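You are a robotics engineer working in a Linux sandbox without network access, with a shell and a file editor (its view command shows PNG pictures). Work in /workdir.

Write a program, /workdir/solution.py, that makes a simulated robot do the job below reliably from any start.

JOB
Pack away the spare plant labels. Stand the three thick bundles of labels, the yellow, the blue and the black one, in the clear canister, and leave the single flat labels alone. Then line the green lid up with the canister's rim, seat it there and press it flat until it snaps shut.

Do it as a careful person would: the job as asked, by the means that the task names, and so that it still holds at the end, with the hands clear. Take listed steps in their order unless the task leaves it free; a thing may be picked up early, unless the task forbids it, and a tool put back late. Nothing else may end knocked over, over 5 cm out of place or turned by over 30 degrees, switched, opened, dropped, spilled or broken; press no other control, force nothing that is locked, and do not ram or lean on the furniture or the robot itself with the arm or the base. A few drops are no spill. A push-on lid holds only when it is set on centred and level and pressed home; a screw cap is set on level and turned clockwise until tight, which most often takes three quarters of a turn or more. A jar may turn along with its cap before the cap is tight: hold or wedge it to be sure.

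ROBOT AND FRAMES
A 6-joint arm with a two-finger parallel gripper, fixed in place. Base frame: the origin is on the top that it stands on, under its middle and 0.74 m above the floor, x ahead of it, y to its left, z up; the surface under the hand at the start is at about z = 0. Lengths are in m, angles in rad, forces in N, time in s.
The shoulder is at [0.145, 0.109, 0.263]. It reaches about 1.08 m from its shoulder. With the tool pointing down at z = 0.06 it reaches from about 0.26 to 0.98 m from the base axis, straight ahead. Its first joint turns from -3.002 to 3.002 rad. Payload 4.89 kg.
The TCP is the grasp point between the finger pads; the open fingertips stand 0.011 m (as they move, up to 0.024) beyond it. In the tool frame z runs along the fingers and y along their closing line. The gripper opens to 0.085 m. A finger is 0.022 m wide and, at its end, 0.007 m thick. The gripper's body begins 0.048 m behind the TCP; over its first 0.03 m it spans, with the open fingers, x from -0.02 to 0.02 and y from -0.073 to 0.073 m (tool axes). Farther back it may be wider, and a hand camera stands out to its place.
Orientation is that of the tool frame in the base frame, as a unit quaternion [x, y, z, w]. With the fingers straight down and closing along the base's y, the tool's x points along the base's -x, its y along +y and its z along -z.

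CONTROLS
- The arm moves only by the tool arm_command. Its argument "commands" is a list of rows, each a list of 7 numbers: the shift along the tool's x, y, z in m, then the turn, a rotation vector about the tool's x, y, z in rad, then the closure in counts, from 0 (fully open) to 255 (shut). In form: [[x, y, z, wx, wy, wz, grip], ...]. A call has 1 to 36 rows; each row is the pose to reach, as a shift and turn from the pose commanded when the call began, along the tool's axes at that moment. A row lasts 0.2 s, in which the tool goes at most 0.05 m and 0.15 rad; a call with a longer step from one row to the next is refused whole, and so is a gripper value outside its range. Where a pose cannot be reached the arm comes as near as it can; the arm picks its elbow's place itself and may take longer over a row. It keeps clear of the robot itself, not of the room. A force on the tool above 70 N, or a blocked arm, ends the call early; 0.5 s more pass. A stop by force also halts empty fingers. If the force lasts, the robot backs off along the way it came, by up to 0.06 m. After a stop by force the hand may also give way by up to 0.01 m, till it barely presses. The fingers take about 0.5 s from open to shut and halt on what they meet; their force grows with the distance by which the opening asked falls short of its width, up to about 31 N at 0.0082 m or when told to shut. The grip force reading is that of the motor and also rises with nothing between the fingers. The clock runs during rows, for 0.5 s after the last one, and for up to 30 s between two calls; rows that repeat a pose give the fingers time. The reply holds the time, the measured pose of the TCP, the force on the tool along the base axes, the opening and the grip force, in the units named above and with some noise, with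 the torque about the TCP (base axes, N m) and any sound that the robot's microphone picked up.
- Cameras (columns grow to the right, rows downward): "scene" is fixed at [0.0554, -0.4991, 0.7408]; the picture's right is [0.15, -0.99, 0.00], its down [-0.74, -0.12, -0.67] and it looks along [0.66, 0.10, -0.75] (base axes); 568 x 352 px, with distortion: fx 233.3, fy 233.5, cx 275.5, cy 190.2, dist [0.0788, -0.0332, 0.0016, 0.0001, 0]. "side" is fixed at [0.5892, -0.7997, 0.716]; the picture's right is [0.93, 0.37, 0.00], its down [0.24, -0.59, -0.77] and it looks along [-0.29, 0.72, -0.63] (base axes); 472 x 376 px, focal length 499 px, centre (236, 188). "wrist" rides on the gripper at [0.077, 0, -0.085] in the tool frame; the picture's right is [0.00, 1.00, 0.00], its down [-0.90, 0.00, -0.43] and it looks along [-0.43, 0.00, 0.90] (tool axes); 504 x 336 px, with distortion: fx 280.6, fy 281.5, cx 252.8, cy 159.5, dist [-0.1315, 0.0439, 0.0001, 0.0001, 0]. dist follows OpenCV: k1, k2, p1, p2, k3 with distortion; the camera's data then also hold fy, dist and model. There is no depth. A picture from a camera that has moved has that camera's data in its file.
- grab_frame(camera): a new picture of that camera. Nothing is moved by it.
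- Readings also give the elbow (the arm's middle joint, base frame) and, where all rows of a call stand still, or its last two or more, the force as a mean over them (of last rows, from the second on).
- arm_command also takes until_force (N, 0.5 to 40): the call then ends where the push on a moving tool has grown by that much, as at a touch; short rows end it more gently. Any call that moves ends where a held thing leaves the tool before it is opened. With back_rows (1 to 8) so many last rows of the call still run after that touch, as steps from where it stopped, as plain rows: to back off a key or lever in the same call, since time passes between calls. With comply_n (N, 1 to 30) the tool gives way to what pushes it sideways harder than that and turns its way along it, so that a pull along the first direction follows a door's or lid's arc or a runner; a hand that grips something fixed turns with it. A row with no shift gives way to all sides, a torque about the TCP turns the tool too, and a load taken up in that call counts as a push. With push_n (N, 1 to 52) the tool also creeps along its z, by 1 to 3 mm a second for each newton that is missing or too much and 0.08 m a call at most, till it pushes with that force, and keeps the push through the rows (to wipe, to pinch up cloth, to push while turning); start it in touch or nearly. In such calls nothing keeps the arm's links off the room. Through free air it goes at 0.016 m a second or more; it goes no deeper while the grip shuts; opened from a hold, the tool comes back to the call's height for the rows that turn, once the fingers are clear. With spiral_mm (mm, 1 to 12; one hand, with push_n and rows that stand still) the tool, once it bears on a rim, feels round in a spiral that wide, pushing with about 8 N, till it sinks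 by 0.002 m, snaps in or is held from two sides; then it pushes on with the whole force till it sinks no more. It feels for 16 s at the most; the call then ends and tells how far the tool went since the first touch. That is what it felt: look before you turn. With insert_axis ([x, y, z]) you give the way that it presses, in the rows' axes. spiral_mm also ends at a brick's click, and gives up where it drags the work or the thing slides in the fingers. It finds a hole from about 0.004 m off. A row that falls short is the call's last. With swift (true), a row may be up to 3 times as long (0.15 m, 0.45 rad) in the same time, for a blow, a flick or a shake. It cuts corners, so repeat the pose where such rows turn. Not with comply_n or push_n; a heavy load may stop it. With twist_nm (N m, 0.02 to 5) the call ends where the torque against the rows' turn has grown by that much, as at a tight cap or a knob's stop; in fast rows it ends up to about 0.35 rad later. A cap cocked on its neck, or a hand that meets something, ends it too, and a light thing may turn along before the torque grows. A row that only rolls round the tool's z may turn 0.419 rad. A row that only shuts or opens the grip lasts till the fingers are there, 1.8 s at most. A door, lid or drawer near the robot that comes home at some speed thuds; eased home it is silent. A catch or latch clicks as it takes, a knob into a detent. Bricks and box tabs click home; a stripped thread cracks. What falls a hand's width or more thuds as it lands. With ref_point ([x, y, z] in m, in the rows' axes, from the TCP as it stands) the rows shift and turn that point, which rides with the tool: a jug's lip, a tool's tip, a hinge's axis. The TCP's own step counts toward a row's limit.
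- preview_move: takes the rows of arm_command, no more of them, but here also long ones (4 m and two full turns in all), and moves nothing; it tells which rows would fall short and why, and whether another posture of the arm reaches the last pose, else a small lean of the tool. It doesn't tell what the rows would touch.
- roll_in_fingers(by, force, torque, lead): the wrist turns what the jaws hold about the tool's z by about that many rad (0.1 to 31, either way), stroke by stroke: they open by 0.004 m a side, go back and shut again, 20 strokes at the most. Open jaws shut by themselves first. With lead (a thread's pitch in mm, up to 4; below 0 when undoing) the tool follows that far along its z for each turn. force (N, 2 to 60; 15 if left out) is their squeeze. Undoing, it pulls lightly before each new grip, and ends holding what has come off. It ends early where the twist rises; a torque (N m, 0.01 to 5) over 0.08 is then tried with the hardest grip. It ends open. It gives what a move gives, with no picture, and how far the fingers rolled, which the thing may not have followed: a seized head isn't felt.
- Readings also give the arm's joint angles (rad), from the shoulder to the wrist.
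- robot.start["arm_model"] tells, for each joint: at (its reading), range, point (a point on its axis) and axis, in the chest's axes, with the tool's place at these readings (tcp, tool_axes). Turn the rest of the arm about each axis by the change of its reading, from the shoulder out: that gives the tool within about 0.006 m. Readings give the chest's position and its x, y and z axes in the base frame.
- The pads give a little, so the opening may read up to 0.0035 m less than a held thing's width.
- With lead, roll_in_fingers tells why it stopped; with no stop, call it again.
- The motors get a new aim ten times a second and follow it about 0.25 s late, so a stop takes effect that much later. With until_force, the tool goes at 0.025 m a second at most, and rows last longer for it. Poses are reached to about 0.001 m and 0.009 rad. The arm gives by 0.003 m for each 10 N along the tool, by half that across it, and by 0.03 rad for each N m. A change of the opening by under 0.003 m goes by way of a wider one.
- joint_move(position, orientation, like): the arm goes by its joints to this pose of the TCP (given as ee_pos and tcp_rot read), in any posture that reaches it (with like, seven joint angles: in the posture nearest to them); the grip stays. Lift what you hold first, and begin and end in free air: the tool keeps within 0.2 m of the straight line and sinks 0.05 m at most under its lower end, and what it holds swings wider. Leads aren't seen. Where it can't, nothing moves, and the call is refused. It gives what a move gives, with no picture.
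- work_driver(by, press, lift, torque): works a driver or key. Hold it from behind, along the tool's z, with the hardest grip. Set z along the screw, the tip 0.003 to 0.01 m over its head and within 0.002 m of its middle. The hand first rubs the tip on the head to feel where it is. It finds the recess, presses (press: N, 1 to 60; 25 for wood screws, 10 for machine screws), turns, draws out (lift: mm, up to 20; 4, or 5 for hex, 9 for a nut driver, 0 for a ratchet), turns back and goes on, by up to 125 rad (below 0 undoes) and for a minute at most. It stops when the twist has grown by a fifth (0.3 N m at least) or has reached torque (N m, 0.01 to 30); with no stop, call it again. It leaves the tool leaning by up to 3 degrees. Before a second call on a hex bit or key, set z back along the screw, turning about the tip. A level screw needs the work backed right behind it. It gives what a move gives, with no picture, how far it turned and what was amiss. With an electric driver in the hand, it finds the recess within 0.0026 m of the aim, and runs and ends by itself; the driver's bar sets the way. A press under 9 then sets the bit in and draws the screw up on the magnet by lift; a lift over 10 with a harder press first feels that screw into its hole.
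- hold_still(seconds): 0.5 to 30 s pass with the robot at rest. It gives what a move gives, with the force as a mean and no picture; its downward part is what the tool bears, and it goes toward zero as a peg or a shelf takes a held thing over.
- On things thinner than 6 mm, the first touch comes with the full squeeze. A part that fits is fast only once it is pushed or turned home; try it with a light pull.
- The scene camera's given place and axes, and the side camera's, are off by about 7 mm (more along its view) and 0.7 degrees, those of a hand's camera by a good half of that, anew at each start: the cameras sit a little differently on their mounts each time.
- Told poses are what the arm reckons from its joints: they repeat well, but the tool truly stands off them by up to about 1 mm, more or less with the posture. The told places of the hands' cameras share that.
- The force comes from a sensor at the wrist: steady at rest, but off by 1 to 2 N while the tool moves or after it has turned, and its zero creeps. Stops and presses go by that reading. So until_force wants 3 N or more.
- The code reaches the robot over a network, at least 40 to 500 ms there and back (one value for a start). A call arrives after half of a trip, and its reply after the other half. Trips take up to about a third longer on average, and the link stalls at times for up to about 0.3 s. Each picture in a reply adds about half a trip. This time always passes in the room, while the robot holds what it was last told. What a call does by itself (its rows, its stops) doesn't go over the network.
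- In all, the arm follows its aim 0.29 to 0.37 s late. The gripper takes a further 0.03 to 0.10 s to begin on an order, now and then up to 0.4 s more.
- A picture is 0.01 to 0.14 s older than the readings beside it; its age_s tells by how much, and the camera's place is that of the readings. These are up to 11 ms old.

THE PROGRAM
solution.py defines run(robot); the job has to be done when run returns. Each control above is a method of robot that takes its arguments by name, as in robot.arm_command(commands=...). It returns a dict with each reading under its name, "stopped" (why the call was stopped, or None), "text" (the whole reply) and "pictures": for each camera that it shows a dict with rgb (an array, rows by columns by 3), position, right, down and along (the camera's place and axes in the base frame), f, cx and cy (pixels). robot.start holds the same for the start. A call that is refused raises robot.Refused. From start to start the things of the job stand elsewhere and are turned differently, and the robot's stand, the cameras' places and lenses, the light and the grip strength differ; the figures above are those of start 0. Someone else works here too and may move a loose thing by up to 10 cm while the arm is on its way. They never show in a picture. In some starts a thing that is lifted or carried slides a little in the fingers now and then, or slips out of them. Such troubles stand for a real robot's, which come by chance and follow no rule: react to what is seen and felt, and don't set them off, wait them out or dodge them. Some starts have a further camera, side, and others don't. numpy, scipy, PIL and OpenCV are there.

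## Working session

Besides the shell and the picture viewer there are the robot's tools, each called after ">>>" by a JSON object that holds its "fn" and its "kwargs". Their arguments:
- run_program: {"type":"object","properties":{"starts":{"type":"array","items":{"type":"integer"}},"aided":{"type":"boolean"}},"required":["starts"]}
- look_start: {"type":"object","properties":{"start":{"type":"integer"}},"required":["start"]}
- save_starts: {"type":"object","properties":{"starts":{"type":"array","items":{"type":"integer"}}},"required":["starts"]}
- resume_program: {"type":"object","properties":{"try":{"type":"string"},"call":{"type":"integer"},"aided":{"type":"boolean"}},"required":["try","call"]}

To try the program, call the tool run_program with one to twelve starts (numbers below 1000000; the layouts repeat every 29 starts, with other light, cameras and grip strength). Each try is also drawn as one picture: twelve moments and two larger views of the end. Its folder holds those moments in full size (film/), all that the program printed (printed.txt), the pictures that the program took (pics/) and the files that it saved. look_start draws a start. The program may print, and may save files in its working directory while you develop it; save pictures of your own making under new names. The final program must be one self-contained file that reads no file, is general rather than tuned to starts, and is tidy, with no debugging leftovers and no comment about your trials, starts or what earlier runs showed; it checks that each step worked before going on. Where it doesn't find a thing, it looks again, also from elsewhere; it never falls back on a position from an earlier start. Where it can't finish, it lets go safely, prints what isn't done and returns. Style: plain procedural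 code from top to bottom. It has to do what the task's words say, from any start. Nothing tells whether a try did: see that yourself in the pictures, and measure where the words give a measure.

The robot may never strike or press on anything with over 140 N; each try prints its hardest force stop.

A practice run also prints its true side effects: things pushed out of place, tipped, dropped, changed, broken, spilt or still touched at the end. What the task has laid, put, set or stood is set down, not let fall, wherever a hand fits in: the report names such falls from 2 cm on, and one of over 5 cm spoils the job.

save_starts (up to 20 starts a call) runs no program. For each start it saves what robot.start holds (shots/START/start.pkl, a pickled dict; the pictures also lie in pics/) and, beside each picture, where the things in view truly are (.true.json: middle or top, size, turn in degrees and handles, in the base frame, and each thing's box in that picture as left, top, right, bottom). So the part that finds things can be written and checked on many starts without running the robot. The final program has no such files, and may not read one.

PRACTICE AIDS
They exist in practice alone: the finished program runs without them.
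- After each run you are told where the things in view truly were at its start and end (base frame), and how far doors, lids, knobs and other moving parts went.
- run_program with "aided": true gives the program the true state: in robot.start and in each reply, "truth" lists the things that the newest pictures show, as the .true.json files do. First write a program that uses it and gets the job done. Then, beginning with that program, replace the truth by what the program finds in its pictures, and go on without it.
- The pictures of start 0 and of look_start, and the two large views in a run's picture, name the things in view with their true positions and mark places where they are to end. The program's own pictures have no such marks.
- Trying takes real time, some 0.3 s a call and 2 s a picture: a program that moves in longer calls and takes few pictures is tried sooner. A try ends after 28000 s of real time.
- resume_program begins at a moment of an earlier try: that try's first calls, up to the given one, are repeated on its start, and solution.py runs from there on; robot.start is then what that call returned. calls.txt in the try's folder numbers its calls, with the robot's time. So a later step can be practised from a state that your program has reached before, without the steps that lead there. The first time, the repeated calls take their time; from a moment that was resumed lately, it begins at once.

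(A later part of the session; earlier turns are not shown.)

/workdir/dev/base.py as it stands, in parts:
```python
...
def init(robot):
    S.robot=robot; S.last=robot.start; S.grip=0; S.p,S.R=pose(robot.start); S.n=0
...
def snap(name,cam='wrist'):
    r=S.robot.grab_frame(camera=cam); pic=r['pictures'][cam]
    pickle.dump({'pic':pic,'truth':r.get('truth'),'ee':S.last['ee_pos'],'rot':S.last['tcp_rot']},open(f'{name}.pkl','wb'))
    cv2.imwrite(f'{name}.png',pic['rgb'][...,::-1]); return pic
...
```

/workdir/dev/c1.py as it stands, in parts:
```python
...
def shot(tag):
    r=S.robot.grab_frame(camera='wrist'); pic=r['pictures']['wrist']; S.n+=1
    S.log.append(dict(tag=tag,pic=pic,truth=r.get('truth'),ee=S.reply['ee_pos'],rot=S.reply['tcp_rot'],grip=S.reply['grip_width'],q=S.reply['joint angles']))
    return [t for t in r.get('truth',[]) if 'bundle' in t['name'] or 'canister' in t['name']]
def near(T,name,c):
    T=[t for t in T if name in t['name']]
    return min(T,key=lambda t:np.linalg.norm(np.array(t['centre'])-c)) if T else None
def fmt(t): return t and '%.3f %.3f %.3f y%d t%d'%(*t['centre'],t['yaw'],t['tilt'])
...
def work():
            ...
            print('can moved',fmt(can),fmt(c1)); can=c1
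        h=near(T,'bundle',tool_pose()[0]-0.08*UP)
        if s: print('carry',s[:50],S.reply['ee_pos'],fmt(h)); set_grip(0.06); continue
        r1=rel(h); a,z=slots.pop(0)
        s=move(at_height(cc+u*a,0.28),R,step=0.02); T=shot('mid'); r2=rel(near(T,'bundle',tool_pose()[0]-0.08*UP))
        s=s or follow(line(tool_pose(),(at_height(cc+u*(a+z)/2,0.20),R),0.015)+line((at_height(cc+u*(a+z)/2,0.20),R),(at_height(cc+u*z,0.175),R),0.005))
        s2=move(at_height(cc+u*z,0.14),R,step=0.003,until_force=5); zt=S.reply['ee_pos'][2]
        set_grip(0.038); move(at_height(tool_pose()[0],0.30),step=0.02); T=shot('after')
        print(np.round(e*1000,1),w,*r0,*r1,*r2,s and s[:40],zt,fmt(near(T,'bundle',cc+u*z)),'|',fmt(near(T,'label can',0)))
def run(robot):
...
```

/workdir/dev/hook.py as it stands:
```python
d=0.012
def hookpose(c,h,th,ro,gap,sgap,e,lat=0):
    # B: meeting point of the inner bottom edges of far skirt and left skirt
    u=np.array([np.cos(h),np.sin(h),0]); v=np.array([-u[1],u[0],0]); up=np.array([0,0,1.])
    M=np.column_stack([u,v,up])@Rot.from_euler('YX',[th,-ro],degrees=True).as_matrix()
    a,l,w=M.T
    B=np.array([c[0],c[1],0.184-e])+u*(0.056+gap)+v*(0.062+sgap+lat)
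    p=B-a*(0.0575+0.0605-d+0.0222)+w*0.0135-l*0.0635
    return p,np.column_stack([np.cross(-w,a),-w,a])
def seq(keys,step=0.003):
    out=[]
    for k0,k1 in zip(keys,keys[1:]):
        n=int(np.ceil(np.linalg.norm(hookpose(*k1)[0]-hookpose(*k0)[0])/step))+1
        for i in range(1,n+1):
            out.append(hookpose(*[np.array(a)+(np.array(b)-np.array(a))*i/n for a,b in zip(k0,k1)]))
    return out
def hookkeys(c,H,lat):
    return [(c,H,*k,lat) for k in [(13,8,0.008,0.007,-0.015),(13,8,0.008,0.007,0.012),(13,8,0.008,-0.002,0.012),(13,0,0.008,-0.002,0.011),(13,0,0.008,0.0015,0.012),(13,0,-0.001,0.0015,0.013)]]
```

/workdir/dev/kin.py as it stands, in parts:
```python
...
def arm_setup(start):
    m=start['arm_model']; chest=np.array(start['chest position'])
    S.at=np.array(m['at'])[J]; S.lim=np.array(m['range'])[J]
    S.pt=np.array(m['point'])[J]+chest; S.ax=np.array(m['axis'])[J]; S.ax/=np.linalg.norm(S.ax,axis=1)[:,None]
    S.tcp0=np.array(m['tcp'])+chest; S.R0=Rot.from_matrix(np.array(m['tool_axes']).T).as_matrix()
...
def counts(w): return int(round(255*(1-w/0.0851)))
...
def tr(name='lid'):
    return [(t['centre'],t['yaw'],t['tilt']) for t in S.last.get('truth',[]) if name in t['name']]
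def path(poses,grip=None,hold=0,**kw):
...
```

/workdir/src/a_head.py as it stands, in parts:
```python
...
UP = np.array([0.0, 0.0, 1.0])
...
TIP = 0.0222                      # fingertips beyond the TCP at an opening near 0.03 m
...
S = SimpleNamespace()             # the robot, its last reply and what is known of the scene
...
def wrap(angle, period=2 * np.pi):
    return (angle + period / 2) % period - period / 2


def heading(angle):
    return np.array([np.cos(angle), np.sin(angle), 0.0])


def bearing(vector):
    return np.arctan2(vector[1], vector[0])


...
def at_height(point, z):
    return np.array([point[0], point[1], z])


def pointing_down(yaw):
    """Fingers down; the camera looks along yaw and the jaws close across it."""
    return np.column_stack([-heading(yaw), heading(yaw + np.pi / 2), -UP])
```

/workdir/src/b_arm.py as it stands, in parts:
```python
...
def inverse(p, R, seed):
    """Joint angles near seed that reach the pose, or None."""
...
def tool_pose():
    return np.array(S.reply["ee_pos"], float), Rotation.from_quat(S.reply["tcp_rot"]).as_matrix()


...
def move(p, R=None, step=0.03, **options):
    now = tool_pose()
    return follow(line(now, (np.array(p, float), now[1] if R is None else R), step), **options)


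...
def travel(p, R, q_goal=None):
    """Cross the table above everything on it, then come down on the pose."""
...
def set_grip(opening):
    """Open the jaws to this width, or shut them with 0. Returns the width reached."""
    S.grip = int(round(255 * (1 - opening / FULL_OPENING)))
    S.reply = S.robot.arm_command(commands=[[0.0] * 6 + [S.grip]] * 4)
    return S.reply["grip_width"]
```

```bash
cd /workdir; cat > dev/c3.py <<'EOF'
DEPTH=0.0035
def level_hand(h):
    return np.column_stack([np.cross(-UP,heading(h)),-UP,heading(h)])
def sideways(p,R):
    z=R[:,2]; base=bearing(p-0.25*z)-0.2
    return inverse(p,R,[base,1.0,1.2,0.63,wrap(bearing(z)-base-np.pi/2),np.pi/2])
def jm(p,R,q):
    S.reply=S.robot.joint_move(position=[float(v) for v in p],orientation=[float(v) for v in Rotation.from_matrix(R).as_quat()],like=[float(v) for v in np.insert(q,2,0)])
    return S.reply['stopped']
def work():
    lid=None
    for az in (0.0,0.4,0.8):
        R=pointing_down(az); travel(0.5*heading(az)+0.45*UP,R); lid=near(shot('find'),'lid',0) or lid
    c=np.array(lid['centre']); n=heading(wrap(np.radians(lid['yaw'])+np.pi/2-1,np.pi)+1); h=bearing(-n)
    R=pointing_down(h); set_grip(0.055)
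    travel(at_height(c-0.078*n,0.2),R); l1=near(shot('lidpre'),'lid',0); print(fmt(lid),fmt(l1)); c=np.array(l1['centre'])
    move(at_height(c-0.078*n,0.03),R); shot('lidlow'); move(at_height(c-0.012*n,0.03),R,step=0.008); move(at_height(c-0.02*n,0.03),R); move(at_height(c-0.02*n,0.2),R)
    l2=near(shot('pushed'),'lid',0); c=np.array(l2['centre']); set_grip(0)
    p=at_height(c+0.13*n,0.2); move(p,R); R=level_hand(h); q=sideways(p,R); print(fmt(l2),q.round(2))
    jm(p,R,q); move(at_height(p,0.011),R); shot('side')
    face=c+0.0575*n
    move(at_height(face+0.024*n,0.011),R,step=0.004); move(at_height(face+0.034*n,0.0135),R); set_grip(0.034)
    move(at_height(face+(TIP-DEPTH)*n,0.0135),R,step=0.005); w=set_grip(0); print(w,fmt(near(shot('pinch'),'lid',0)))
    def rel(h):
        p,Q=tool_pose(); return (np.round(1000*Q.T@(h['centre']-p)).astype(int),h['tilt'],fmt(h)) if h else [None]
    p0=tool_pose()[0]
    for p in (p0+0.02*UP,p0-0.06*n+0.08*UP,p0-0.1*n+0.3*UP,p0-0.25*n+0.3*UP,p0-0.1*n+0.3*UP,p0-0.1*n+0.2*UP,p0-0.1*n+0.06*UP):
        s=move(p,R,step=0.02); t=S.reply['time']; print(t,S.reply['grip_width'],*rel(near(shot('held'),'lid',0)),s and s[:50],S.reply['ee_pos'][2])
        if s: break
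EOF
cat src/a_head.py src/b_arm.py dev/c1.py dev/c3.py > solution.py
```

```text
(no output)
```

>>> {"fn": "run_program", "kwargs": {"starts": [2,6,35], "aided": true}}

```text
start 2: the program crashed; ended at 41 s after 21 calls; force stops 0; side effects: none; picture: runs/020_start2/film.png
truly, at the start (base frame, m): bundle of plant labels middle [0.745, -0.167, 0.069], turned 47.0 degrees; label canister middle [0.327, -0.54, 0.092], turned -19.0 degrees; bundle of plant labels middle [0.15, -0.304, 0.069], turned -167.0 degrees; bundle of plant labels middle [0.325, -0.202, 0.069], turned -175.0 degrees; plant label middle [0.357, -0.308, 0.001], turned 133.0 degrees; plant label middle [0.378, -0.281, 0.001], turned 140.0 degrees; plant label middle [0.398, -0.255, 0.001], turned 133.0 degrees; plant label middle [0.419, -0.229, 0.001], turned 138.0 degrees; wooden dibber middle [0.525, -0.408, 0.007], turned -141.0 degrees
truly, at the end (base frame, m): bundle of plant labels middle [0.745, -0.167, 0.069], turned 47.0 degrees; label canister middle [0.327, -0.54, 0.092], turned -19.0 degrees; bundle of plant labels middle [0.15, -0.304, 0.069], turned -167.0 degrees; bundle of plant labels middle [0.325, -0.202, 0.069], turned -175.0 degrees; canister lid middle [0.601, -0.035, 0.014], turned 135.0 degrees; plant mister middle [0.831, -0.301, 0.112], turned 155.0 degrees; plant mister trigger middle [0.859, -0.313, 0.18], turned to -0.0 degrees (shut 0.0, open 20.0); plant label middle [0.419, -0.229, 0.001], turned 138.0 degrees
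truly, parts that move: plant mister trigger turns from 0 (shut) to 20 (open) degrees: -0 at the start, -0 to -0 on the way, -0 at the end
0.559 -0.078 0.014 y135 t0 0.559 -0.078 0.014 y135 t0
Traceback (most recent call last):
  File "solution.py", line 242, in run
    try: work()
         ~~~~^^
  File "solution.py", line 262, in work
    p=at_height(c+0.13*n,0.2); move(p,R); R=level_hand(h); q=sideways(p,R); print(fmt(l2),q.round(2))
                                                                                          ^^^^^^^
AttributeError: 'NoneType' object has no attribute 'round'

start 6: the program ran to its end; ended at 82 s after 44 calls; force stops 0; side effects: canister/cap is still touched; picture: runs/020_start6/film.png
truly, at the start (base frame, m): bundle of plant labels middle [0.664, 0.02, 0.069], turned 60.0 degrees; label canister middle [0.643, -0.403, 0.092], turned 96.0 degrees; bundle of plant labels middle [0.505, -0.194, 0.069], turned 22.0 degrees; bundle of plant labels middle [0.297, -0.255, 0.013], turned 170.0 degrees
truly, at the end (base frame, m): bundle of plant labels middle [0.664, 0.02, 0.069], turned 60.0 degrees; label canister middle [0.643, -0.403, 0.092], turned 96.0 degrees; bundle of plant labels middle [0.505, -0.194, 0.069], turned 22.0 degrees; bundle of plant labels middle [0.297, -0.255, 0.013], turned 170.0 degrees; canister lid middle [0.45, 0.144, 0.07], turned 180.0 degrees; plant label middle [0.458, -0.016, 0.001], turned -177.0 degrees; plant label middle [0.462, -0.049, 0.001], turned 178.0 degrees; plant label middle [0.466, -0.082, 0.001], turned -175.0 degrees; plant mister middle [0.8, 0.225, 0.112], turned -160.0 degrees; plant label middle [0.47, -0.115, 0.001], turned 178.0 degrees;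 wooden dibber middle [0.66, -0.067, 0.007], turned -96.0 degrees; sponge middle [0.785, 0.06, 0.016]; plant mister trigger middle [0.829, 0.235, 0.18], turned to -0.0 degrees (shut 0.0, open 20.0)
truly, parts that move: plant mister trigger turns from 0 (shut) to 20 (open) degrees: -0 at the start, -0 to -0 on the way, -0 at the end
0.450 0.190 0.014 y180 t0 0.450 0.190 0.014 y180 t0
0.450 0.248 0.014 y180 t0 [0.83 1.05 0.98 0.46 2.32 1.57]
0.0267 0.450 0.244 0.014 y180 t1
60.7 0.0267 [ 1  0 80] 1 0.449 0.244 0.034 y179 t1 None 0.0335
63.5 0.0267 [ 1  0 80] 1 0.449 0.184 0.094 y179 t1 None 0.0937
67.8 0.0267 [ 1  3 80] 3 0.448 0.144 0.310 y179 t3 None 0.3129
71.3 0.0267 [ 1  3 80] 3 0.448 -0.006 0.310 y179 t3 None 0.3129
74.9 0.0267 [ 0  4 79] 3 0.449 0.145 0.310 y179 t3 None 0.3138
78.0 0.0267 [ 0  3 80] 3 0.450 0.144 0.210 y179 t3 None 0.2129
81.3 0.0267 [ 0  3 79] 3 0.450 0.144 0.070 y180 t3 None 0.0728

start 35: the program ran to its end; ended at 69 s after 44 calls; force stops 0; side effects: canister/cap is still touched; picture: runs/020_start35/film.png
truly, at the start (base frame, m): bundle of plant labels middle [0.664, 0.02, 0.069], turned 60.0 degrees; label canister middle [0.643, -0.403, 0.092], turned 96.0 degrees; bundle of plant labels middle [0.505, -0.194, 0.069], turned 22.0 degrees; bundle of plant labels middle [0.297, -0.255, 0.013], turned 170.0 degrees; plant mister trigger middle [0.829, 0.235, 0.18], turned to -0.0 degrees (shut 0.0, open 20.0); wooden dibber middle [0.66, -0.067, 0.007], turned -96.0 degrees; sponge middle [0.785, 0.06, 0.016]; plant mister middle [0.8, 0.225, 0.112], turned -160.0 degrees
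truly, at the end (base frame, m): bundle of plant labels middle [0.664, 0.02, 0.069], turned 60.0 degrees; label canister middle [0.643, -0.403, 0.092], turned 96.0 degrees; bundle of plant labels middle [0.505, -0.194, 0.069], turned 22.0 degrees; bundle of plant labels middle [0.297, -0.255, 0.013], turned 170.0 degrees; canister lid middle [0.45, 0.146, 0.074], turned 180.0 degrees; plant label middle [0.458, -0.016, 0.001], turned -177.0 degrees; plant label middle [0.462, -0.049, 0.001], turned 178.0 degrees; plant label middle [0.466, -0.082, 0.001], turned -175.0 degrees; plant mister middle [0.8, 0.225, 0.112], turned -160.0 degrees; plant label middle [0.47, -0.115, 0.001], turned 178.0 degrees; wooden dibber middle [0.66, -0.067, 0.007], turned -96.0 degrees; sponge middle [0.785, 0.06, 0.016]; plant mister trigger middle [0.829, 0.235, 0.18], turned to -0.0 degrees (shut 0.0, open 20.0)
truly, parts that move: plant mister trigger turns from 0 (shut) to 20 (open) degrees: -0 at the start, -0 to -0 on the way, -0 at the end
0.450 0.190 0.014 y180 t0 0.450 0.190 0.014 y180 t0
0.450 0.249 0.014 y-180 t0 [0.83 1.05 0.98 0.46 2.32 1.57]
0.0268 0.450 0.246 0.014 y180 t1
51.2 0.0268 [-1 -2 79] 1 0.450 0.246 0.035 y180 t1 None 0.033
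53.5 0.0268 [ 0 -1 80] 1 0.450 0.186 0.095 y180 t1 None 0.0936
57.2 0.0268 [ 0  0 79] 1 0.449 0.146 0.314 y180 t1 None 0.3137
60.1 0.0268 [ 0 -1 80] 1 0.450 -0.005 0.314 y180 t1 None 0.313
63.0 0.0268 [ 0 -1 79] 1 0.449 0.146 0.314 y180 t1 None 0.3131
65.4 0.0268 [ 0 -1 79] 1 0.450 0.146 0.214 y180 t1 None 0.2135
68.3 0.0268 [ 0 -1 79] 1 0.450 0.146 0.074 y180 t1 None 0.073
```

```bash
cd /workdir; cat > dev/e15.py <<'EOF'
def brief(*xs): return ' | '.join(str(x).replace('(','').replace(')','').replace('[','').replace(']','').replace(',','') for x in xs)
def st(tag): print(tag,brief(tr(),tr('label can')),S.last['grip_width'])
def run(robot):
    init(robot); S.grip=255; arm_setup(robot.start); snap('a')
    c=[0.529,-0.262]; h=np.radians(89); print(robot.start['ee_pos'])
    keys=[(c,h,*k,0) for k in [(14,5,0.008,0.004,-0.015),(14,5,0.008,0.004,0.012),(14,5,0.008,0.0005,0.012),(14,0,0.008,0.0012,0.012),(16,0,0.008,0.0012,0.016),(16,0,0.0,0.0012,0.016)]]
    move(*hookpose(*keys[0])); path(seq(keys)); st('hooked')
    move(S.p,grip=counts(0.035),hold=3); st('open'); snap('open'); snap('opens','side')
    z=S.R[:,2].copy(); u=np.array([z[0],z[1],0]); u/=np.linalg.norm(u)
    for k in range(8):
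        move(S.p-0.0025*u,hold=1); st(k)
    move(S.p-0.03*u); snap('end'); snap('ends','side'); st('end')
EOF
cat dev/base.py dev/kin.py dev/hook.py dev/e15.py > solution.py
```

```text
(no output)
```

>>> {"fn": "resume_program", "kwargs": {"try": "runs/013_start1", "call": 56, "aided": true}}

```text
start 1: the program ran to its end; ended at 127 s after 17 calls; force stops 0; side effects: none; picture: runs/021_start1/film.png
truly, at the start (base frame, m): bundle of plant labels middle [0.452, 0.051, 0.069], turned 21.0 degrees; label canister middle [0.529, -0.262, 0.092], turned -1.0 degrees; bundle of plant labels middle [0.301, -0.177, 0.069], turned 88.0 degrees; bundle of plant labels middle [0.385, -0.126, 0.069], turned -156.0 degrees; plant mister trigger middle [0.829, 0.235, 0.18], turned to -0.0 degrees (shut 0.0, open 20.0); plant mister middle [0.8, 0.225, 0.112], turned -160.0 degrees; canister lid middle [0.45, 0.19, 0.014], turned 180.0 degrees
truly, at the end (base frame, m): bundle of plant labels middle [0.529, -0.293, 0.073], turned 89.0 degrees; label canister middle [0.529, -0.262, 0.092], turned -1.0 degrees; bundle of plant labels middle [0.529, -0.263, 0.073], turned 88.0 degrees; bundle of plant labels middle [0.531, -0.234, 0.073], turned -91.0 degrees; canister lid middle [0.53, -0.255, 0.187], turned -1.0 degrees; soil block middle [0.518, -0.556, 0.026], turned 176.0 degrees; seed packet middle [0.371, -0.388, 0.001], turned -4.0 degrees; soil block middle [0.578, -0.56, 0.026], turned 175.0 degrees; soil block middle [0.514, -0.604, 0.026], turned 176.0 degrees; soil block middle [0.574, -0.608, 0.026], turned 177.0 degrees; garden marker middle [0.745, -0.257, 0.009], turned 176.0 degrees; soil block middle [0.628,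 -0.612, 0.026], turned 176.0 degrees; seed tray middle [0.463, -0.64, 0.032], turned 176.0 degrees; soil block middle [0.569, -0.656, 0.026], turned 175.0 degrees; plant label middle [0.47, -0.115, 0.001], turned 178.0 degrees; marker cap middle [0.749, -0.203, 0.01], turned 176.0 degrees
truly, parts that move: plant mister trigger turns from 0 (shut) to 20 (open) degrees: -0 at the start, -0 to -0 on the way, -0 at the end
[0.5286, -0.3026, 0.3183]
hooked 0.53 -0.255 0.198 -1.0 15 | 0.529 -0.262 0.092 -1.0 0 0.0269
open 0.53 -0.254 0.192 -1.0 17 | 0.529 -0.262 0.092 -1.0 0 0.0347
0 0.53 -0.254 0.192 -1.0 16 | 0.529 -0.262 0.092 -1.0 0 0.0353
1 0.53 -0.256 0.192 -1.0 16 | 0.529 -0.262 0.092 -1.0 0 0.0353
2 0.53 -0.258 0.192 -1.0 15 | 0.529 -0.262 0.092 -1.0 0 0.0353
3 0.53 -0.257 0.191 -1.0 15 | 0.529 -0.262 0.092 -1.0 0 0.0353
4 0.53 -0.255 0.187 -1.0 10 | 0.529 -0.262 0.092 -1.0 0 0.0353
5 0.53 -0.255 0.187 -1.0 10 | 0.529 -0.262 0.092 -1.0 0 0.0353
6 0.53 -0.255 0.187 -1.0 10 | 0.529 -0.262 0.092 -1.0 0 0.0353
7 0.53 -0.255 0.187 -1.0 10 | 0.529 -0.262 0.092 -1.0 0 0.0353
end 0.53 -0.255 0.187 -1.0 10 | 0.529 -0.262 0.092 -1.0 0 0.0353
```

```bash
cd /workdir; cat > dev/e16.py <<'EOF'
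def brief(*xs): return ' | '.join(str(x).replace('(','').replace(')','').replace('[','').replace(']','').replace(',','') for x in xs)
def st(tag): print(tag,brief(tr(),tr('label can')),S.last['ee_pos'][2],np.round(S.last['wrist_force'],1))
X0=-0.004
def run(robot):
    global d
    d=0.0095
    init(robot); S.grip=255; arm_setup(robot.start); snap('a')
    c=[0.529,-0.262]; h=np.radians(89); u=np.array([np.cos(h),np.sin(h),0]); up=np.array([0,0,1.])
    keys=[(c,h,*k,0) for k in [(14,5,0.008,0.004,-0.015),(14,5,0.008,0.004,0.012),(14,5,0.008,0.0005,0.012),(14,0,0.008,0.0012,0.012),(17,0,0.008,0.0012,0.017),(17,0,0.001,0.0012,0.017)]]
    move(*hookpose(*keys[0])); path(seq(keys)); st('hooked')
    move(S.p,grip=counts(0.035),hold=3); st('open')
    R=S.R.copy(); off=R@[0,0.0175,0.0218]
    def at(x,z): return np.array([*c,0.184+z])-u*(0.056+x)-off
    print('tip',(S.p+off-[*c,0.184])@u+0.056,(S.p+off)[2]-0.184)
    x=X0
    while True:
        move(at(x,0.011),R,step=0.003,hold=2); st('x%.0f'%(x*1000))
        r=move(at(x+0.001,0.002),R,step=0.001,until_force=4); st(' dn')
        if not r['stopped'] or x>0.003: break
        move(at(x,0.011),R,step=0.003); x+=0.001
    move(at(x+0.002,-0.006),R,step=0.002,until_force=6); st('a')
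    move(at(x+0.003,-0.015),R,step=0.002,until_force=6); st('b')
    move(at(x+0.003,-0.022),R,step=0.002,until_force=6); st('c')
    move(S.p-0.03*u); snap('end'); st('end')
EOF
cat dev/base.py dev/kin.py dev/hook.py dev/e16.py > solution.py
```

```text
(no output)
```

>>> {"fn": "resume_program", "kwargs": {"try": "runs/013_start1", "call": 56, "aided": true}}

```text
start 1: the program ran to its end; ended at 126 s after 11 calls; force stops 0; side effects: canister is still touched; canister/cap is still touched; picture: runs/022_start1/film.png
truly, at the start (base frame, m): bundle of plant labels middle [0.452, 0.051, 0.069], turned 21.0 degrees; label canister middle [0.529, -0.262, 0.092], turned -1.0 degrees; bundle of plant labels middle [0.301, -0.177, 0.069], turned 88.0 degrees; bundle of plant labels middle [0.385, -0.126, 0.069], turned -156.0 degrees; plant mister trigger middle [0.829, 0.235, 0.18], turned to -0.0 degrees (shut 0.0, open 20.0); plant mister middle [0.8, 0.225, 0.112], turned -160.0 degrees; canister lid middle [0.45, 0.19, 0.014], turned 180.0 degrees
truly, at the end (base frame, m): bundle of plant labels middle [0.528, -0.309, 0.075], turned 89.0 degrees; label canister middle [0.529, -0.277, 0.098], turned -1.0 degrees; bundle of plant labels middle [0.528, -0.283, 0.079], turned 90.0 degrees; bundle of plant labels middle [0.53, -0.256, 0.083], turned -90.0 degrees; canister lid middle [0.529, -0.285, 0.196], turned -1.0 degrees; seed packet middle [0.371, -0.388, 0.001], turned -4.0 degrees; soil block middle [0.518, -0.556, 0.026], turned 176.0 degrees; soil block middle [0.578, -0.56, 0.026], turned 175.0 degrees; soil block middle [0.514, -0.604, 0.026], turned 176.0 degrees; garden marker middle [0.745, -0.257,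 0.009], turned 176.0 degrees; soil block middle [0.574, -0.608, 0.026], turned 177.0 degrees; plant label middle [0.47, -0.115, 0.001], turned 178.0 degrees; marker cap middle [0.749, -0.203, 0.01], turned 176.0 degrees; seed tray middle [0.463, -0.64, 0.032], turned 176.0 degrees; soil block middle [0.569, -0.656, 0.026], turned 175.0 degrees; seed packet middle [0.817, -0.394, 0.02], turned -175.0 degrees
truly, parts that move: plant mister trigger turns from 0 (shut) to 20 (open) degrees: -0 at the start, -0 to -0 on the way, -0 at the end
hooked 0.53 -0.256 0.198 -1.0 16 | 0.529 -0.262 0.092 -1.0 0 0.2181 [ 3.8  1.5 -6. ]
open 0.53 -0.255 0.193 -1.0 17 | 0.529 -0.262 0.092 -1.0 0 0.2181 [ 3.7  1.8 -6. ]
tip 0.007688925256734452 0.011014059620453875
x-4 0.53 -0.256 0.192 -1.0 16 | 0.529 -0.262 0.092 -1.0 0 0.218 [ 3.2  1.6 -5.7]
 dn 0.53 -0.257 0.19 -1.0 14 | 0.529 -0.262 0.092 -1.0 0 0.2094 [ 0.8 -1.2  2.4]
STOP stopped in row 5: the force on the tool changed by
a 0.53 -0.257 0.192 -1.0 12 | 0.529 -0.262 0.092 -1.0 0 0.2054 [0.8 0.5 5.4]
STOP stopped in row 4: the force on the tool changed by
b 0.53 -0.258 0.192 -1.0 11 | 0.529 -0.263 0.092 -1.0 0 0.205 [0.3 1.1 5.4]
STOP stopped in row 4: the force on the tool changed by
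c 0.53 -0.258 0.191 -1.0 12 | 0.529 -0.263 0.092 -1.0 0 0.2046 [-0.2  0.3  5.4]
end 0.529 -0.285 0.196 -1.0 5 | 0.529 -0.277 0.098 -1.0 9 0.2048 [-0.2  0.6  1.7]
```

```bash
cd /workdir; python3 - <<'EOF'
s=open('dev/e16.py').read()
a=s.index("    x=X0")
s=s[:a]+'''    x=X0
    while True:
        move(at(x,0.009),R,step=0.003,hold=2); f0=S.last['wrist_force'][2]; t=tr()
        r=move(at(x+0.0005,0.003),R,step=0.002,hold=2); df=S.last['wrist_force'][2]-f0
        print(round(x*1000),brief(t,tr(),tr('label can')),round(df,1))
        if df<2.5 or x>0.006: break
        move(at(x,0.009),R,step=0.003); x+=0.001
    move(at(x+0.002,-0.006),R,step=0.002,hold=2); st('a')
    move(at(x+0.003,-0.015),R,step=0.002,hold=2); st('b')
    move(at(x+0.003,-0.022),R,step=0.002,hold=2); st('c')
    move(S.p-0.03*u); snap('end'); st('end')
'''
s=s.replace('X0=-0.004','X0=-0.003')
open('dev/e16.py','w').write(s)
EOF
cat dev/base.py dev/kin.py dev/hook.py dev/e16.py > solution.py
```

```text
(no output)
```

>>> {"fn": "resume_program", "kwargs": {"try": "runs/013_start1", "call": 56, "aided": true}}

```text
start 1: the program ran to its end; ended at 137 s after 17 calls; force stops 0; side effects: none; picture: runs/023_start1/film.png
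truly, at the start (base frame, m): bundle of plant labels middle [0.452, 0.051, 0.069], turned 21.0 degrees; label canister middle [0.529, -0.262, 0.092], turned -1.0 degrees; bundle of plant labels middle [0.301, -0.177, 0.069], turned 88.0 degrees; bundle of plant labels middle [0.385, -0.126, 0.069], turned -156.0 degrees; plant mister trigger middle [0.829, 0.235, 0.18], turned to -0.0 degrees (shut 0.0, open 20.0); plant mister middle [0.8, 0.225, 0.112], turned -160.0 degrees; canister lid middle [0.45, 0.19, 0.014], turned 180.0 degrees
truly, at the end (base frame, m): bundle of plant labels middle [0.529, -0.292, 0.073], turned 89.0 degrees; label canister middle [0.529, -0.262, 0.092], turned -1.0 degrees; bundle of plant labels middle [0.529, -0.263, 0.073], turned 88.0 degrees; bundle of plant labels middle [0.531, -0.234, 0.073], turned -91.0 degrees; canister lid middle [0.53, -0.251, 0.178], turned -1.0 degrees; seed packet middle [0.371, -0.388, 0.001], turned -4.0 degrees; soil block middle [0.518, -0.556, 0.026], turned 176.0 degrees; soil block middle [0.578, -0.56, 0.026], turned 175.0 degrees; soil block middle [0.514, -0.604, 0.026], turned 176.0 degrees; soil block middle [0.574, -0.608, 0.026], turned 177.0 degrees; garden marker middle [0.745, -0.257, 0.009], turned 176.0 degrees; soil block middle [0.628, -0.612, 0.026], turned 176.0 degrees; plant label middle [0.47, -0.115, 0.001], turned 178.0 degrees; marker cap middle [0.749, -0.203, 0.01], turned 176.0 degrees; seed tray middle [0.463, -0.64, 0.032], turned 176.0 degrees; soil block middle [0.681, -0.615, 0.026], turned 177.0 degrees
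truly, parts that move: plant mister trigger turns from 0 (shut) to 20 (open) degrees: -0 at the start, -0 to -0 on the way, -0 at the end
hooked 0.53 -0.256 0.198 -1.0 16 | 0.529 -0.262 0.092 -1.0 0 0.2177 [ 3.4  1.7 -6.2]
open 0.53 -0.255 0.193 -1.0 17 | 0.529 -0.262 0.092 -1.0 0 0.2177 [ 3.3  0.9 -6.1]
tip 0.007688925256734452 0.011014059620453875
-3 0.53 -0.256 0.191 -1.0 15 | 0.53 -0.256 0.19 -1.0 14 | 0.529 -0.262 0.092 -1.0 0 2.6
-2 0.53 -0.254 0.191 -1.0 15 | 0.53 -0.25 0.178 -1.0 0 | 0.529 -0.262 0.092 -1.0 0 3.1
-1 0.53 -0.25 0.178 -1.0 0 | 0.53 -0.25 0.178 -1.0 0 | 0.529 -0.262 0.092 -1.0 0 2.2
a 0.53 -0.252 0.178 -1.0 0 | 0.529 -0.263 0.092 -1.0 0 0.2011 [ 5.   1.3 -2.7]
b 0.53 -0.251 0.178 -1.0 0 | 0.529 -0.262 0.092 -1.0 0 0.1926 [ 3.5  1.  -5.2]
c 0.53 -0.251 0.178 -1.0 0 | 0.529 -0.262 0.092 -1.0 0 0.1847 [ 4.7  0.9 -5.1]
end 0.53 -0.251 0.178 -1.0 0 | 0.529 -0.262 0.092 -1.0 0 0.1848 [ 4.3  1.5 -5.8]
```

```bash
cd /workdir; cat > dev/e17.py <<'EOF'
def brief(*xs): return ' | '.join(str(x).replace('(','').replace(')','').replace('[','').replace(']','').replace(',','') for x in xs)
def st(tag): print(tag,brief(tr(),tr('label can')),S.last['ee_pos'][2],np.round(S.last['wrist_force'],1))
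def run(robot):
    global d
    d=0.0095
    init(robot); S.grip=255; arm_setup(robot.start); snap('a')
    c=[0.529,-0.262]; h=np.radians(89); u=np.array([np.cos(h),np.sin(h),0]); up=np.array([0,0,1.])
    keys=[(c,h,*k,0) for k in [(14,5,0.008,0.004,-0.015),(14,5,0.008,0.004,0.012),(14,5,0.008,0.0005,0.012),(14,0,0.008,0.0012,0.012),(16,0,0.008,0.0012,0.018),(16,0,-0.002,0.0012,0.018)]]
    move(*hookpose(*keys[0])); path(seq(keys)); st('hooked')
    print('tip z',(S.p+S.R@[0,0.0175,0.0218])[2]-0.184)
    S.grip=counts(0.034)
    path([(S.p,S.R)]*3+[(S.p-0.045*u+0.005*up,S.R)]*3); snap('end'); st('end')
EOF
cat dev/base.py dev/kin.py dev/hook.py dev/e17.py > solution.py
```

```text
(no output)
```

>>> {"fn": "resume_program", "kwargs": {"try": "runs/013_start1", "call": 56, "aided": true}}

```text
start 1: the program ran to its end; ended at 116 s after 5 calls; force stops 0; side effects: none; picture: runs/024_start1/film.png
truly, at the start (base frame, m): bundle of plant labels middle [0.452, 0.051, 0.069], turned 21.0 degrees; label canister middle [0.529, -0.262, 0.092], turned -1.0 degrees; bundle of plant labels middle [0.301, -0.177, 0.069], turned 88.0 degrees; bundle of plant labels middle [0.385, -0.126, 0.069], turned -156.0 degrees; plant mister trigger middle [0.829, 0.235, 0.18], turned to -0.0 degrees (shut 0.0, open 20.0); plant mister middle [0.8, 0.225, 0.112], turned -160.0 degrees; canister lid middle [0.45, 0.19, 0.014], turned 180.0 degrees
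truly, at the end (base frame, m): bundle of plant labels middle [0.529, -0.293, 0.073], turned 89.0 degrees; label canister middle [0.529, -0.262, 0.092], turned -1.0 degrees; bundle of plant labels middle [0.529, -0.263, 0.073], turned 88.0 degrees; bundle of plant labels middle [0.531, -0.234, 0.073], turned -91.0 degrees; canister lid middle [0.53, -0.254, 0.187], turned -1.0 degrees; soil block middle [0.518, -0.556, 0.026], turned 176.0 degrees; seed packet middle [0.371, -0.388, 0.001], turned -4.0 degrees; soil block middle [0.578, -0.56, 0.026], turned 175.0 degrees; soil block middle [0.514, -0.604, 0.026], turned 176.0 degrees; soil block middle [0.574, -0.608, 0.026], turned 177.0 degrees; garden marker middle [0.745, -0.257, 0.009], turned 176.0 degrees; soil block middle [0.628, -0.612, 0.026], turned 176.0 degrees; seed tray middle [0.463, -0.64, 0.032], turned 176.0 degrees; plant label middle [0.47, -0.115, 0.001], turned 178.0 degrees; soil block middle [0.569, -0.656, 0.026], turned 175.0 degrees; marker cap middle [0.749, -0.203, 0.01], turned 176.0 degrees
truly, parts that move: plant mister trigger turns from 0 (shut) to 20 (open) degrees: -0 at the start, -0 to -0 on the way, -0 at the end
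hooked 0.53 -0.259 0.196 -1.0 15 | 0.529 -0.262 0.092 -1.0 0 0.2146 [ 4.1  2.3 -5.8]
tip z 0.008171861264717944
end 0.53 -0.254 0.187 -1.0 10 | 0.529 -0.262 0.092 -1.0 0 0.2195 [ 3.9  0.3 -5.8]
```

```bash
cd /workdir; python3 - <<'EOF'
s=open('dev/c1.py').read()
s=s.replace("print(np.round(e*1000,1),w,*r0,*r1,*r2,s and s[:40],zt,fmt(near(T,'bundle',cc+u*z)),'|',fmt(near(T,'label can',0)))",
"print(*r0,*r1,*r2,s and s[:40] or '',zt,near(T,'bundle',cc+u*z)['tilt'])")
s=s.replace("    try: work()\n","    try:\n        work(); R=pointing_down(1.6); travel(np.array([-0.05,0.6,0.4]),R); shot('away')\n")
open('dev/c1.py','w').write(s)
EOF
cat src/a_head.py src/b_arm.py dev/c1.py > solution.py
```

```text
(no output)
```

>>> {"fn": "run_program", "kwargs": {"starts": [7,9,12,16,18,20,23,24,10,3,5,8], "aided": true}}

```text
start 7: the program ran to its end; ended at 92 s after 63 calls; force stops 0; side effects: none; picture: runs/025_start7/film.png
truly, at the start (base frame, m): bundle of plant labels middle [0.598, 0.162, 0.069], turned -124.0 degrees; label canister middle [0.415, -0.216, 0.092], turned 78.0 degrees; bundle of plant labels middle [0.312, -0.234, 0.069], turned 94.0 degrees; bundle of plant labels middle [0.257, -0.182, 0.069], turned -34.0 degrees; plant label middle [0.458, -0.016, 0.001], turned -177.0 degrees; plant label middle [0.462, -0.049, 0.001], turned 178.0 degrees; plant label middle [0.466, -0.082, 0.001], turned -175.0 degrees; canister lid middle [0.45, 0.19, 0.014], turned 180.0 degrees; plant label middle [0.47, -0.115, 0.001], turned 178.0 degrees
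truly, at the end (base frame, m): bundle of plant labels middle [0.66, 0.04, 0.016], turned -131.0 degrees; label canister middle [0.415, -0.216, 0.092], turned 78.0 degrees; bundle of plant labels middle [0.312, -0.234, 0.069], turned 94.0 degrees; bundle of plant labels middle [0.255, -0.184, 0.069], turned -34.0 degrees
truly, parts that move: soil blocker plunger slides from 0 (shut) to 53 (open) mm: -0 at the start, -0 to -0 on the way, -0 at the end; plant mister trigger turns from 0 (shut) to 20 (open) degrees: -0 at the start, -0 to -0 on the way, -0 at the end
carry stopped in row 8: the held thing left the tool; th [0.5486, -0.03, 0.379] 0.660 0.040 0.016 y-131 t90
blocked 0.312 -0.234 0.069 y94 t0 0.415 -0.216 0.092 y78 t0
lift stopped in row 8: the held thing left the tool; th [0.2571, -0.1816, 0.3133] 0.253 -0.187 0.070 y-34 t3

start 9: the program ran to its end; ended at 151 s after 95 calls; force stops 0; side effects: none; picture: runs/025_start9/film.png
truly, at the start (base frame, m): bundle of plant labels middle [0.48, -0.387, 0.069], turned 40.0 degrees; label canister middle [0.244, -0.499, 0.092], turned 24.0 degrees; bundle of plant labels middle [0.269, -0.372, 0.069], turned -138.0 degrees; bundle of plant labels middle [0.465, -0.015, 0.069], turned -146.0 degrees; garden marker middle [0.487, -0.567, 0.009], turned 131.0 degrees; marker cap middle [0.528, -0.532, 0.01], turned 131.0 degrees; plant label middle [0.392, -0.272, 0.001], turned 133.0 degrees; wooden dibber middle [0.56, -0.373, 0.007], turned -141.0 degrees; plant label middle [0.413, -0.246, 0.001], turned 140.0 degrees
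truly, at the end (base frame, m): bundle of plant labels middle [0.231, -0.472, 0.073], turned 114.0 degrees; label canister middle [0.244, -0.499, 0.092], turned 24.0 degrees; bundle of plant labels middle [0.243, -0.498, 0.073], turned -66.0 degrees; bundle of plant labels middle [0.46, -0.226, 0.013], turned 10.0 degrees
[ 0  0 79] 1 [ 0  0 81] 0 [ 0  0 82] 0  0.1548 0
[ 0 -1 80] 0 [ 0 -1 79] 0 [ 0  0 80] 0  0.156 0
carry stopped in row 16: the held thing left the tool; t [0.3252, -0.4674, 0.3807] 0.243 -0.498 0.073 y-66 t0

start 12: the program ran to its end; ended at 123 s after 80 calls; force stops 0; side effects: none; picture: runs/025_start12/film.png
truly, at the start (base frame, m): bundle of plant labels middle [0.613, -0.141, 0.069], turned 144.0 degrees; label canister middle [0.609, -0.252, 0.092], turned -154.0 degrees; bundle of plant labels middle [0.3, -0.176, 0.069], turned 154.0 degrees; bundle of plant labels middle [0.348, -0.093, 0.069], turned -41.0 degrees; plant mister trigger middle [0.829, 0.235, 0.18], turned to -0.0 degrees (shut 0.0, open 20.0)
truly, at the end (base frame, m): bundle of plant labels middle [0.613, -0.141, 0.069], turned 144.0 degrees; label canister middle [0.609, -0.252, 0.092], turned -154.0 degrees; bundle of plant labels middle [0.597, -0.225, 0.073], turned 116.0 degrees; bundle of plant labels middle [0.608, -0.251, 0.073], turned -64.0 degrees
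truly, parts that move: plant mister trigger turns from 0 (shut) to 20 (open) degrees: -0 at the start, -0 to -0 on the way, -0 at the end; soil blocker plunger slides from 0 (shut) to 53 (open) mm: -0 at the start, -0 to -0 on the way, -0 at the end
blocked 0.613 -0.141 0.069 y144 t0 0.609 -0.252 0.092 y-154 t0
[-1  0 79] 0 [ 0  1 80] 0 [-1  0 79] 0  0.1525 0
[ 0  0 80] 0 [ 0  0 79] 0 [ 1  0 80] 0  0.1526 0

start 16: the program ran to its end; ended at 124 s after 81 calls; force stops 0; side effects: none; picture: runs/025_start16/film.png
truly, at the start (base frame, m): bundle of plant labels middle [0.646, -0.484, 0.069], turned -41.0 degrees; label canister middle [0.306, -0.528, 0.092], turned -148.0 degrees; bundle of plant labels middle [0.33, -0.386, 0.069], turned 156.0 degrees; bundle of plant labels middle [0.332, -0.18, 0.069], turned -65.0 degrees
truly, at the end (base frame, m): bundle of plant labels middle [0.293, -0.501, 0.073], turned -58.0 degrees; label canister middle [0.306, -0.528, 0.092], turned -148.0 degrees; bundle of plant labels middle [0.33, -0.386, 0.069], turned 156.0 degrees; bundle of plant labels middle [0.306, -0.527, 0.073], turned -58.0 degrees
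truly, parts that move: plant mister trigger turns from 0 (shut) to 20 (open) degrees: -0 at the start, -0 to -0 on the way, -0 at the end; seed packet flap turns from 0 (shut) to 180 (open) degrees: 0 at the start, 0 to 0 on the way, 0 at the end
[ 0  0 79] 1 [ 0  1 79] 1 [ 0  1 79] 1  0.1523 0
blocked 0.330 -0.386 0.069 y156 t0 0.306 -0.528 0.092 y-148 t0
[ 0  0 80] 0 [-1  1 81] 0 [-1  1 83] 0  0.1605 0

start 18: the program ran to its end; ended at 156 s after 103 calls; force stops 0; side effects: none; picture: runs/025_start18/film.png
truly, at the start (base frame, m): bundle of plant labels middle [0.77, -0.295, 0.069], turned -8.0 degrees; label canister middle [0.416, -0.436, 0.092], turned -5.0 degrees; bundle of plant labels middle [0.211, -0.337, 0.069], turned -12.0 degrees; bundle of plant labels middle [0.451, -0.154, 0.069], turned 38.0 degrees
truly, at the end (base frame, m): bundle of plant labels middle [0.419, -0.407, 0.073], turned -95.0 degrees; label canister middle [0.416, -0.436, 0.092], turned -5.0 degrees; bundle of plant labels middle [0.416, -0.434, 0.073], turned -95.0 degrees; bundle of plant labels middle [0.413, -0.466, 0.073], turned -95.0 degrees
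truly, parts that move: plant mister trigger turns from 0 (shut) to 20 (open) degrees: -0 at the start, -0 to -0 on the way, -0 at the end; soil blocker plunger slides from 0 (shut) to 53 (open) mm: -0 at the start, -0 to -0 on the way, -0 at the end
[ 0  0 80] 0 [-1  0 87] 0 [ 0  0 86] 0  0.1594 0
[ 0  1 80] 1 [ 1  0 87] 0 [ 0  0 88] 0  0.1604 0
[ 0  0 80] 0 [-1  0 81] 0 [-1  0 82] 0  0.1548 0

start 20: the program ran to its end; ended at 132 s after 85 calls; force stops 0; side effects: none; picture: runs/025_start20/film.png
truly, at the start (base frame, m): bundle of plant labels middle [0.718, -0.162, 0.069], turned -65.0 degrees; label canister middle [0.324, -0.542, 0.092], turned -58.0 degrees; bundle of plant labels middle [0.285, -0.23, 0.069], turned -8.0 degrees; bundle of plant labels middle [0.31, -0.18, 0.069], turned -6.0 degrees
truly, at the end (base frame, m): bundle of plant labels middle [0.718, -0.162, 0.069], turned -65.0 degrees; label canister middle [0.324, -0.542, 0.092], turned -58.0 degrees; bundle of plant labels middle [0.339, -0.436, 0.069], turned -107.0 degrees; bundle of plant labels middle [0.348, -0.527, 0.073], turned -148.0 degrees
truly, parts that move: plant mister trigger turns from 0 (shut) to 20 (open) degrees: -0 at the start, -0 to -0 on the way, -0 at the end; seed packet flap turns from 0 (shut) to 180 (open) degrees: 0 at the start, 0 to 0 on the way, 0 at the end
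lift stopped in row 9: the held thing left the tool; th [0.7178, -0.1616, 0.38] 0.717 -0.162 0.069 y-65 t0
carry stopped in row 20: the held thing left the tool; t [0.3399, -0.4989, 0.3797] 0.339 -0.436 0.069 y-107 t0
[ 0  0 82] 0 [ 0  0 83] 0 [ 0  0 83] 1  0.156 0

start 23: the program ran to its end; ended at 116 s after 80 calls; force stops 0; side effects: none; picture: runs/025_start23/film.png
truly, at the start (base frame, m): bundle of plant labels middle [0.311, 0.41, 0.069], turned 27.0 degrees; label canister middle [0.588, 0.191, 0.092], turned -58.0 degrees; bundle of plant labels middle [0.556, 0.074, 0.069], turned 170.0 degrees; bundle of plant labels middle [0.354, 0.051, 0.069], turned 8.0 degrees
truly, at the end (base frame, m): bundle of plant labels middle [0.565, 0.177, 0.073], turned 32.0 degrees; label canister middle [0.588, 0.191, 0.092], turned -58.0 degrees; bundle of plant labels middle [0.556, 0.074, 0.069], turned 170.0 degrees; bundle of plant labels middle [0.587, 0.191, 0.073], turned 32.0 degrees
truly, parts that move: soil blocker plunger slides from 0 (shut) to 53 (open) mm: -0 at the start, -0 to -0 on the way, -0 at the end; plant mister trigger turns from 0 (shut) to 20 (open) degrees: -0 at the start, -0 to -0 on the way, -0 at the end
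[-1  0 80] 1 [-2  0 80] 1 [-1  0 80] 0  0.1532 0
blocked 0.556 0.074 0.069 y170 t0 0.588 0.191 0.092 y-58 t0
[ 0  0 80] 0 [ 1  1 84] 0 [ 1  0 86] 0  0.1616 0

start 24: the program ran to its end; ended at 161 s after 102 calls; force stops 0; side effects: none; picture: runs/025_start24/film.png
truly, at the start (base frame, m): bundle of plant labels middle [0.438, -0.107, 0.069], turned -49.0 degrees; label canister middle [0.299, -0.305, 0.092], turned -151.0 degrees; bundle of plant labels middle [0.214, -0.415, 0.069], turned 34.0 degrees; bundle of plant labels middle [0.332, -0.057, 0.069], turned 157.0 degrees; canister lid middle [0.594, -0.042, 0.014], turned 135.0 degrees; plant label middle [0.454, -0.194, 0.001], turned 138.0 degrees; plant label middle [0.433, -0.22, 0.001], turned 133.0 degrees
truly, at the end (base frame, m): bundle of plant labels middle [0.286, -0.28, 0.073], turned -61.0 degrees; label canister middle [0.299, -0.305, 0.092], turned -151.0 degrees; bundle of plant labels middle [0.298, -0.304, 0.073], turned 119.0 degrees; bundle of plant labels middle [0.312, -0.328, 0.073], turned 119.0 degrees
[-1  0 80] 0 [ 0  0 80] 0 [ 0  0 80] 0  0.1527 0
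[ 1  0 80] 0 [ 0  1 79] 0 [ 1  1 79] 0  0.1527 0
[ 1  0 79] 0 [ 1  1 79] 0 [ 0  0 80] 0  0.1521 0

start 10: the program ran to its end; ended at 127 s after 81 calls; force stops 0; side effects: none; picture: runs/025_start10/film.png
truly, at the start (base frame, m): bundle of plant labels middle [0.542, -0.27, 0.069], turned 124.0 degrees; label canister middle [0.261, -0.578, 0.092], turned -167.0 degrees; bundle of plant labels middle [0.192, -0.493, 0.069], turned -131.0 degrees; bundle of plant labels middle [0.369, -0.126, 0.069], turned -21.0 degrees; plant label middle [0.357, -0.308, 0.001], turned 133.0 degrees
truly, at the end (base frame, m): bundle of plant labels middle [0.255, -0.55, 0.073], turned 103.0 degrees; label canister middle [0.261, -0.578, 0.092], turned -166.0 degrees; bundle of plant labels middle [0.192, -0.493, 0.069], turned -131.0 degrees; bundle of plant labels middle [0.263, -0.577, 0.073], turned -77.0 degrees
truly, parts that move: plant mister trigger turns from 0 (shut) to 20 (open) degrees: -0 at the start, -0 to -0 on the way, -0 at the end
[-1  0 80] 0 [-1  0 79] 0 [ 0  0 80] 0  0.1527 0
blocked 0.192 -0.493 0.069 y-131 t0 0.261 -0.578 0.092 y-167 t0
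[ 0  0 80] 1 [ 1  0 79] 1 [ 0  1 80] 1  0.1526 0

start 3: the program ran to its end; ended at 155 s after 103 calls; force stops 0; side effects: none; picture: runs/025_start3/film.png
truly, at the start (base frame, m): bundle of plant labels middle [0.644, -0.342, 0.069], turned -36.0 degrees; label canister middle [0.408, -0.472, 0.092], turned -46.0 degrees; bundle of plant labels middle [0.274, -0.338, 0.069], turned 59.0 degrees; bundle of plant labels middle [0.537, -0.24, 0.069], turned 16.0 degrees; canister lid middle [0.594, -0.042, 0.014], turned 135.0 degrees
truly, at the end (base frame, m): bundle of plant labels middle [0.429, -0.451, 0.073], turned -136.0 degrees; label canister middle [0.408, -0.472, 0.092], turned -46.0 degrees; bundle of plant labels middle [0.407, -0.471, 0.073], turned 44.0 degrees; bundle of plant labels middle [0.387, -0.491, 0.073], turned -136.0 degrees
truly, parts that move: plant mister trigger turns from 0 (shut) to 20 (open) degrees: -0 at the start, -0 to -0 on the way, -0 at the end
[ 0  0 79] 1 [ 1  1 80] 1 [ 0  0 79] 1  0.1524 0
[ 0  0 80] 0 [ 0  0 80] 0 [ 0  0 80] 0  0.153 0
[ 0  0 80] 0 [ 0  0 80] 0 [-1  0 81] 0  0.1534 0

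start 5: the program ran to its end; ended at 161 s after 103 calls; force stops 0; side effects: none; picture: runs/025_start5/film.png
truly, at the start (base frame, m): bundle of plant labels middle [0.461, -0.301, 0.069], turned 139.0 degrees; label canister middle [0.378, -0.433, 0.092], turned -133.0 degrees; bundle of plant labels middle [0.246, -0.277, 0.069], turned -157.0 degrees; bundle of plant labels middle [0.515, -0.142, 0.069], turned 33.0 degrees; canister lid middle [0.594, -0.042, 0.014], turned 135.0 degrees
truly, at the end (base frame, m): bundle of plant labels middle [0.357, -0.413, 0.073], turned 138.0 degrees; label canister middle [0.378, -0.433, 0.092], turned -133.0 degrees; bundle of plant labels middle [0.377, -0.434, 0.073], turned -43.0 degrees; bundle of plant labels middle [0.399, -0.452, 0.073], turned -43.0 degrees
truly, parts that move: plant mister trigger turns from 0 (shut) to 20 (open) degrees: -0 at the start, -0 to -0 on the way, -0 at the end; soil blocker plunger slides from 0 (shut) to 53 (open) mm: -0 at the start, -0 to -0 on the way, -0 at the end
[ 1  0 79] 0 [-1  0 79] 0 [ 0  0 80] 0  0.1522 0
[ 0  0 80] 0 [ 0  0 79] 0 [-1  1 79] 0  0.1524 0
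[ 0  0 80] 0 [ 0  0 80] 0 [ 0  0 80] 0  0.1531 0

start 8: the program ran to its end; ended at 152 s after 103 calls; force stops 0; side effects: none; picture: runs/025_start8/film.png
truly, at the start (base frame, m): bundle of plant labels middle [0.727, -0.137, 0.069], turned -163.0 degrees; label canister middle [0.319, -0.325, 0.092], turned -18.0 degrees; bundle of plant labels middle [0.229, -0.226, 0.069], turned -98.0 degrees; bundle of plant labels middle [0.39, -0.064, 0.069], turned -52.0 degrees
truly, at the end (base frame, m): bundle of plant labels middle [0.328, -0.295, 0.073], turned 72.0 degrees; label canister middle [0.319, -0.325, 0.092], turned -18.0 degrees; bundle of plant labels middle [0.32, -0.324, 0.073], turned -108.0 degrees; bundle of plant labels middle [0.312, -0.352, 0.073], turned -108.0 degrees
truly, parts that move: plant mister trigger turns from 0 (shut) to 20 (open) degrees: -0 at the start, -0 to -0 on the way, -0 at the end; soil blocker plunger slides from 0 (shut) to 53 (open) mm: -0 at the start, -0 to -0 on the way, -0 at the end
[ 1  0 80] 0 [ 0  0 80] 0 [ 0  0 80] 0  0.1532 0
[ 0  1 80] 0 [ 0  0 79] 0 [ 0  0 80] 0  0.1525 0
[ 0  0 80] 1 [ 0  0 79] 1 [ 0  0 79] 1  0.1524 0
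```

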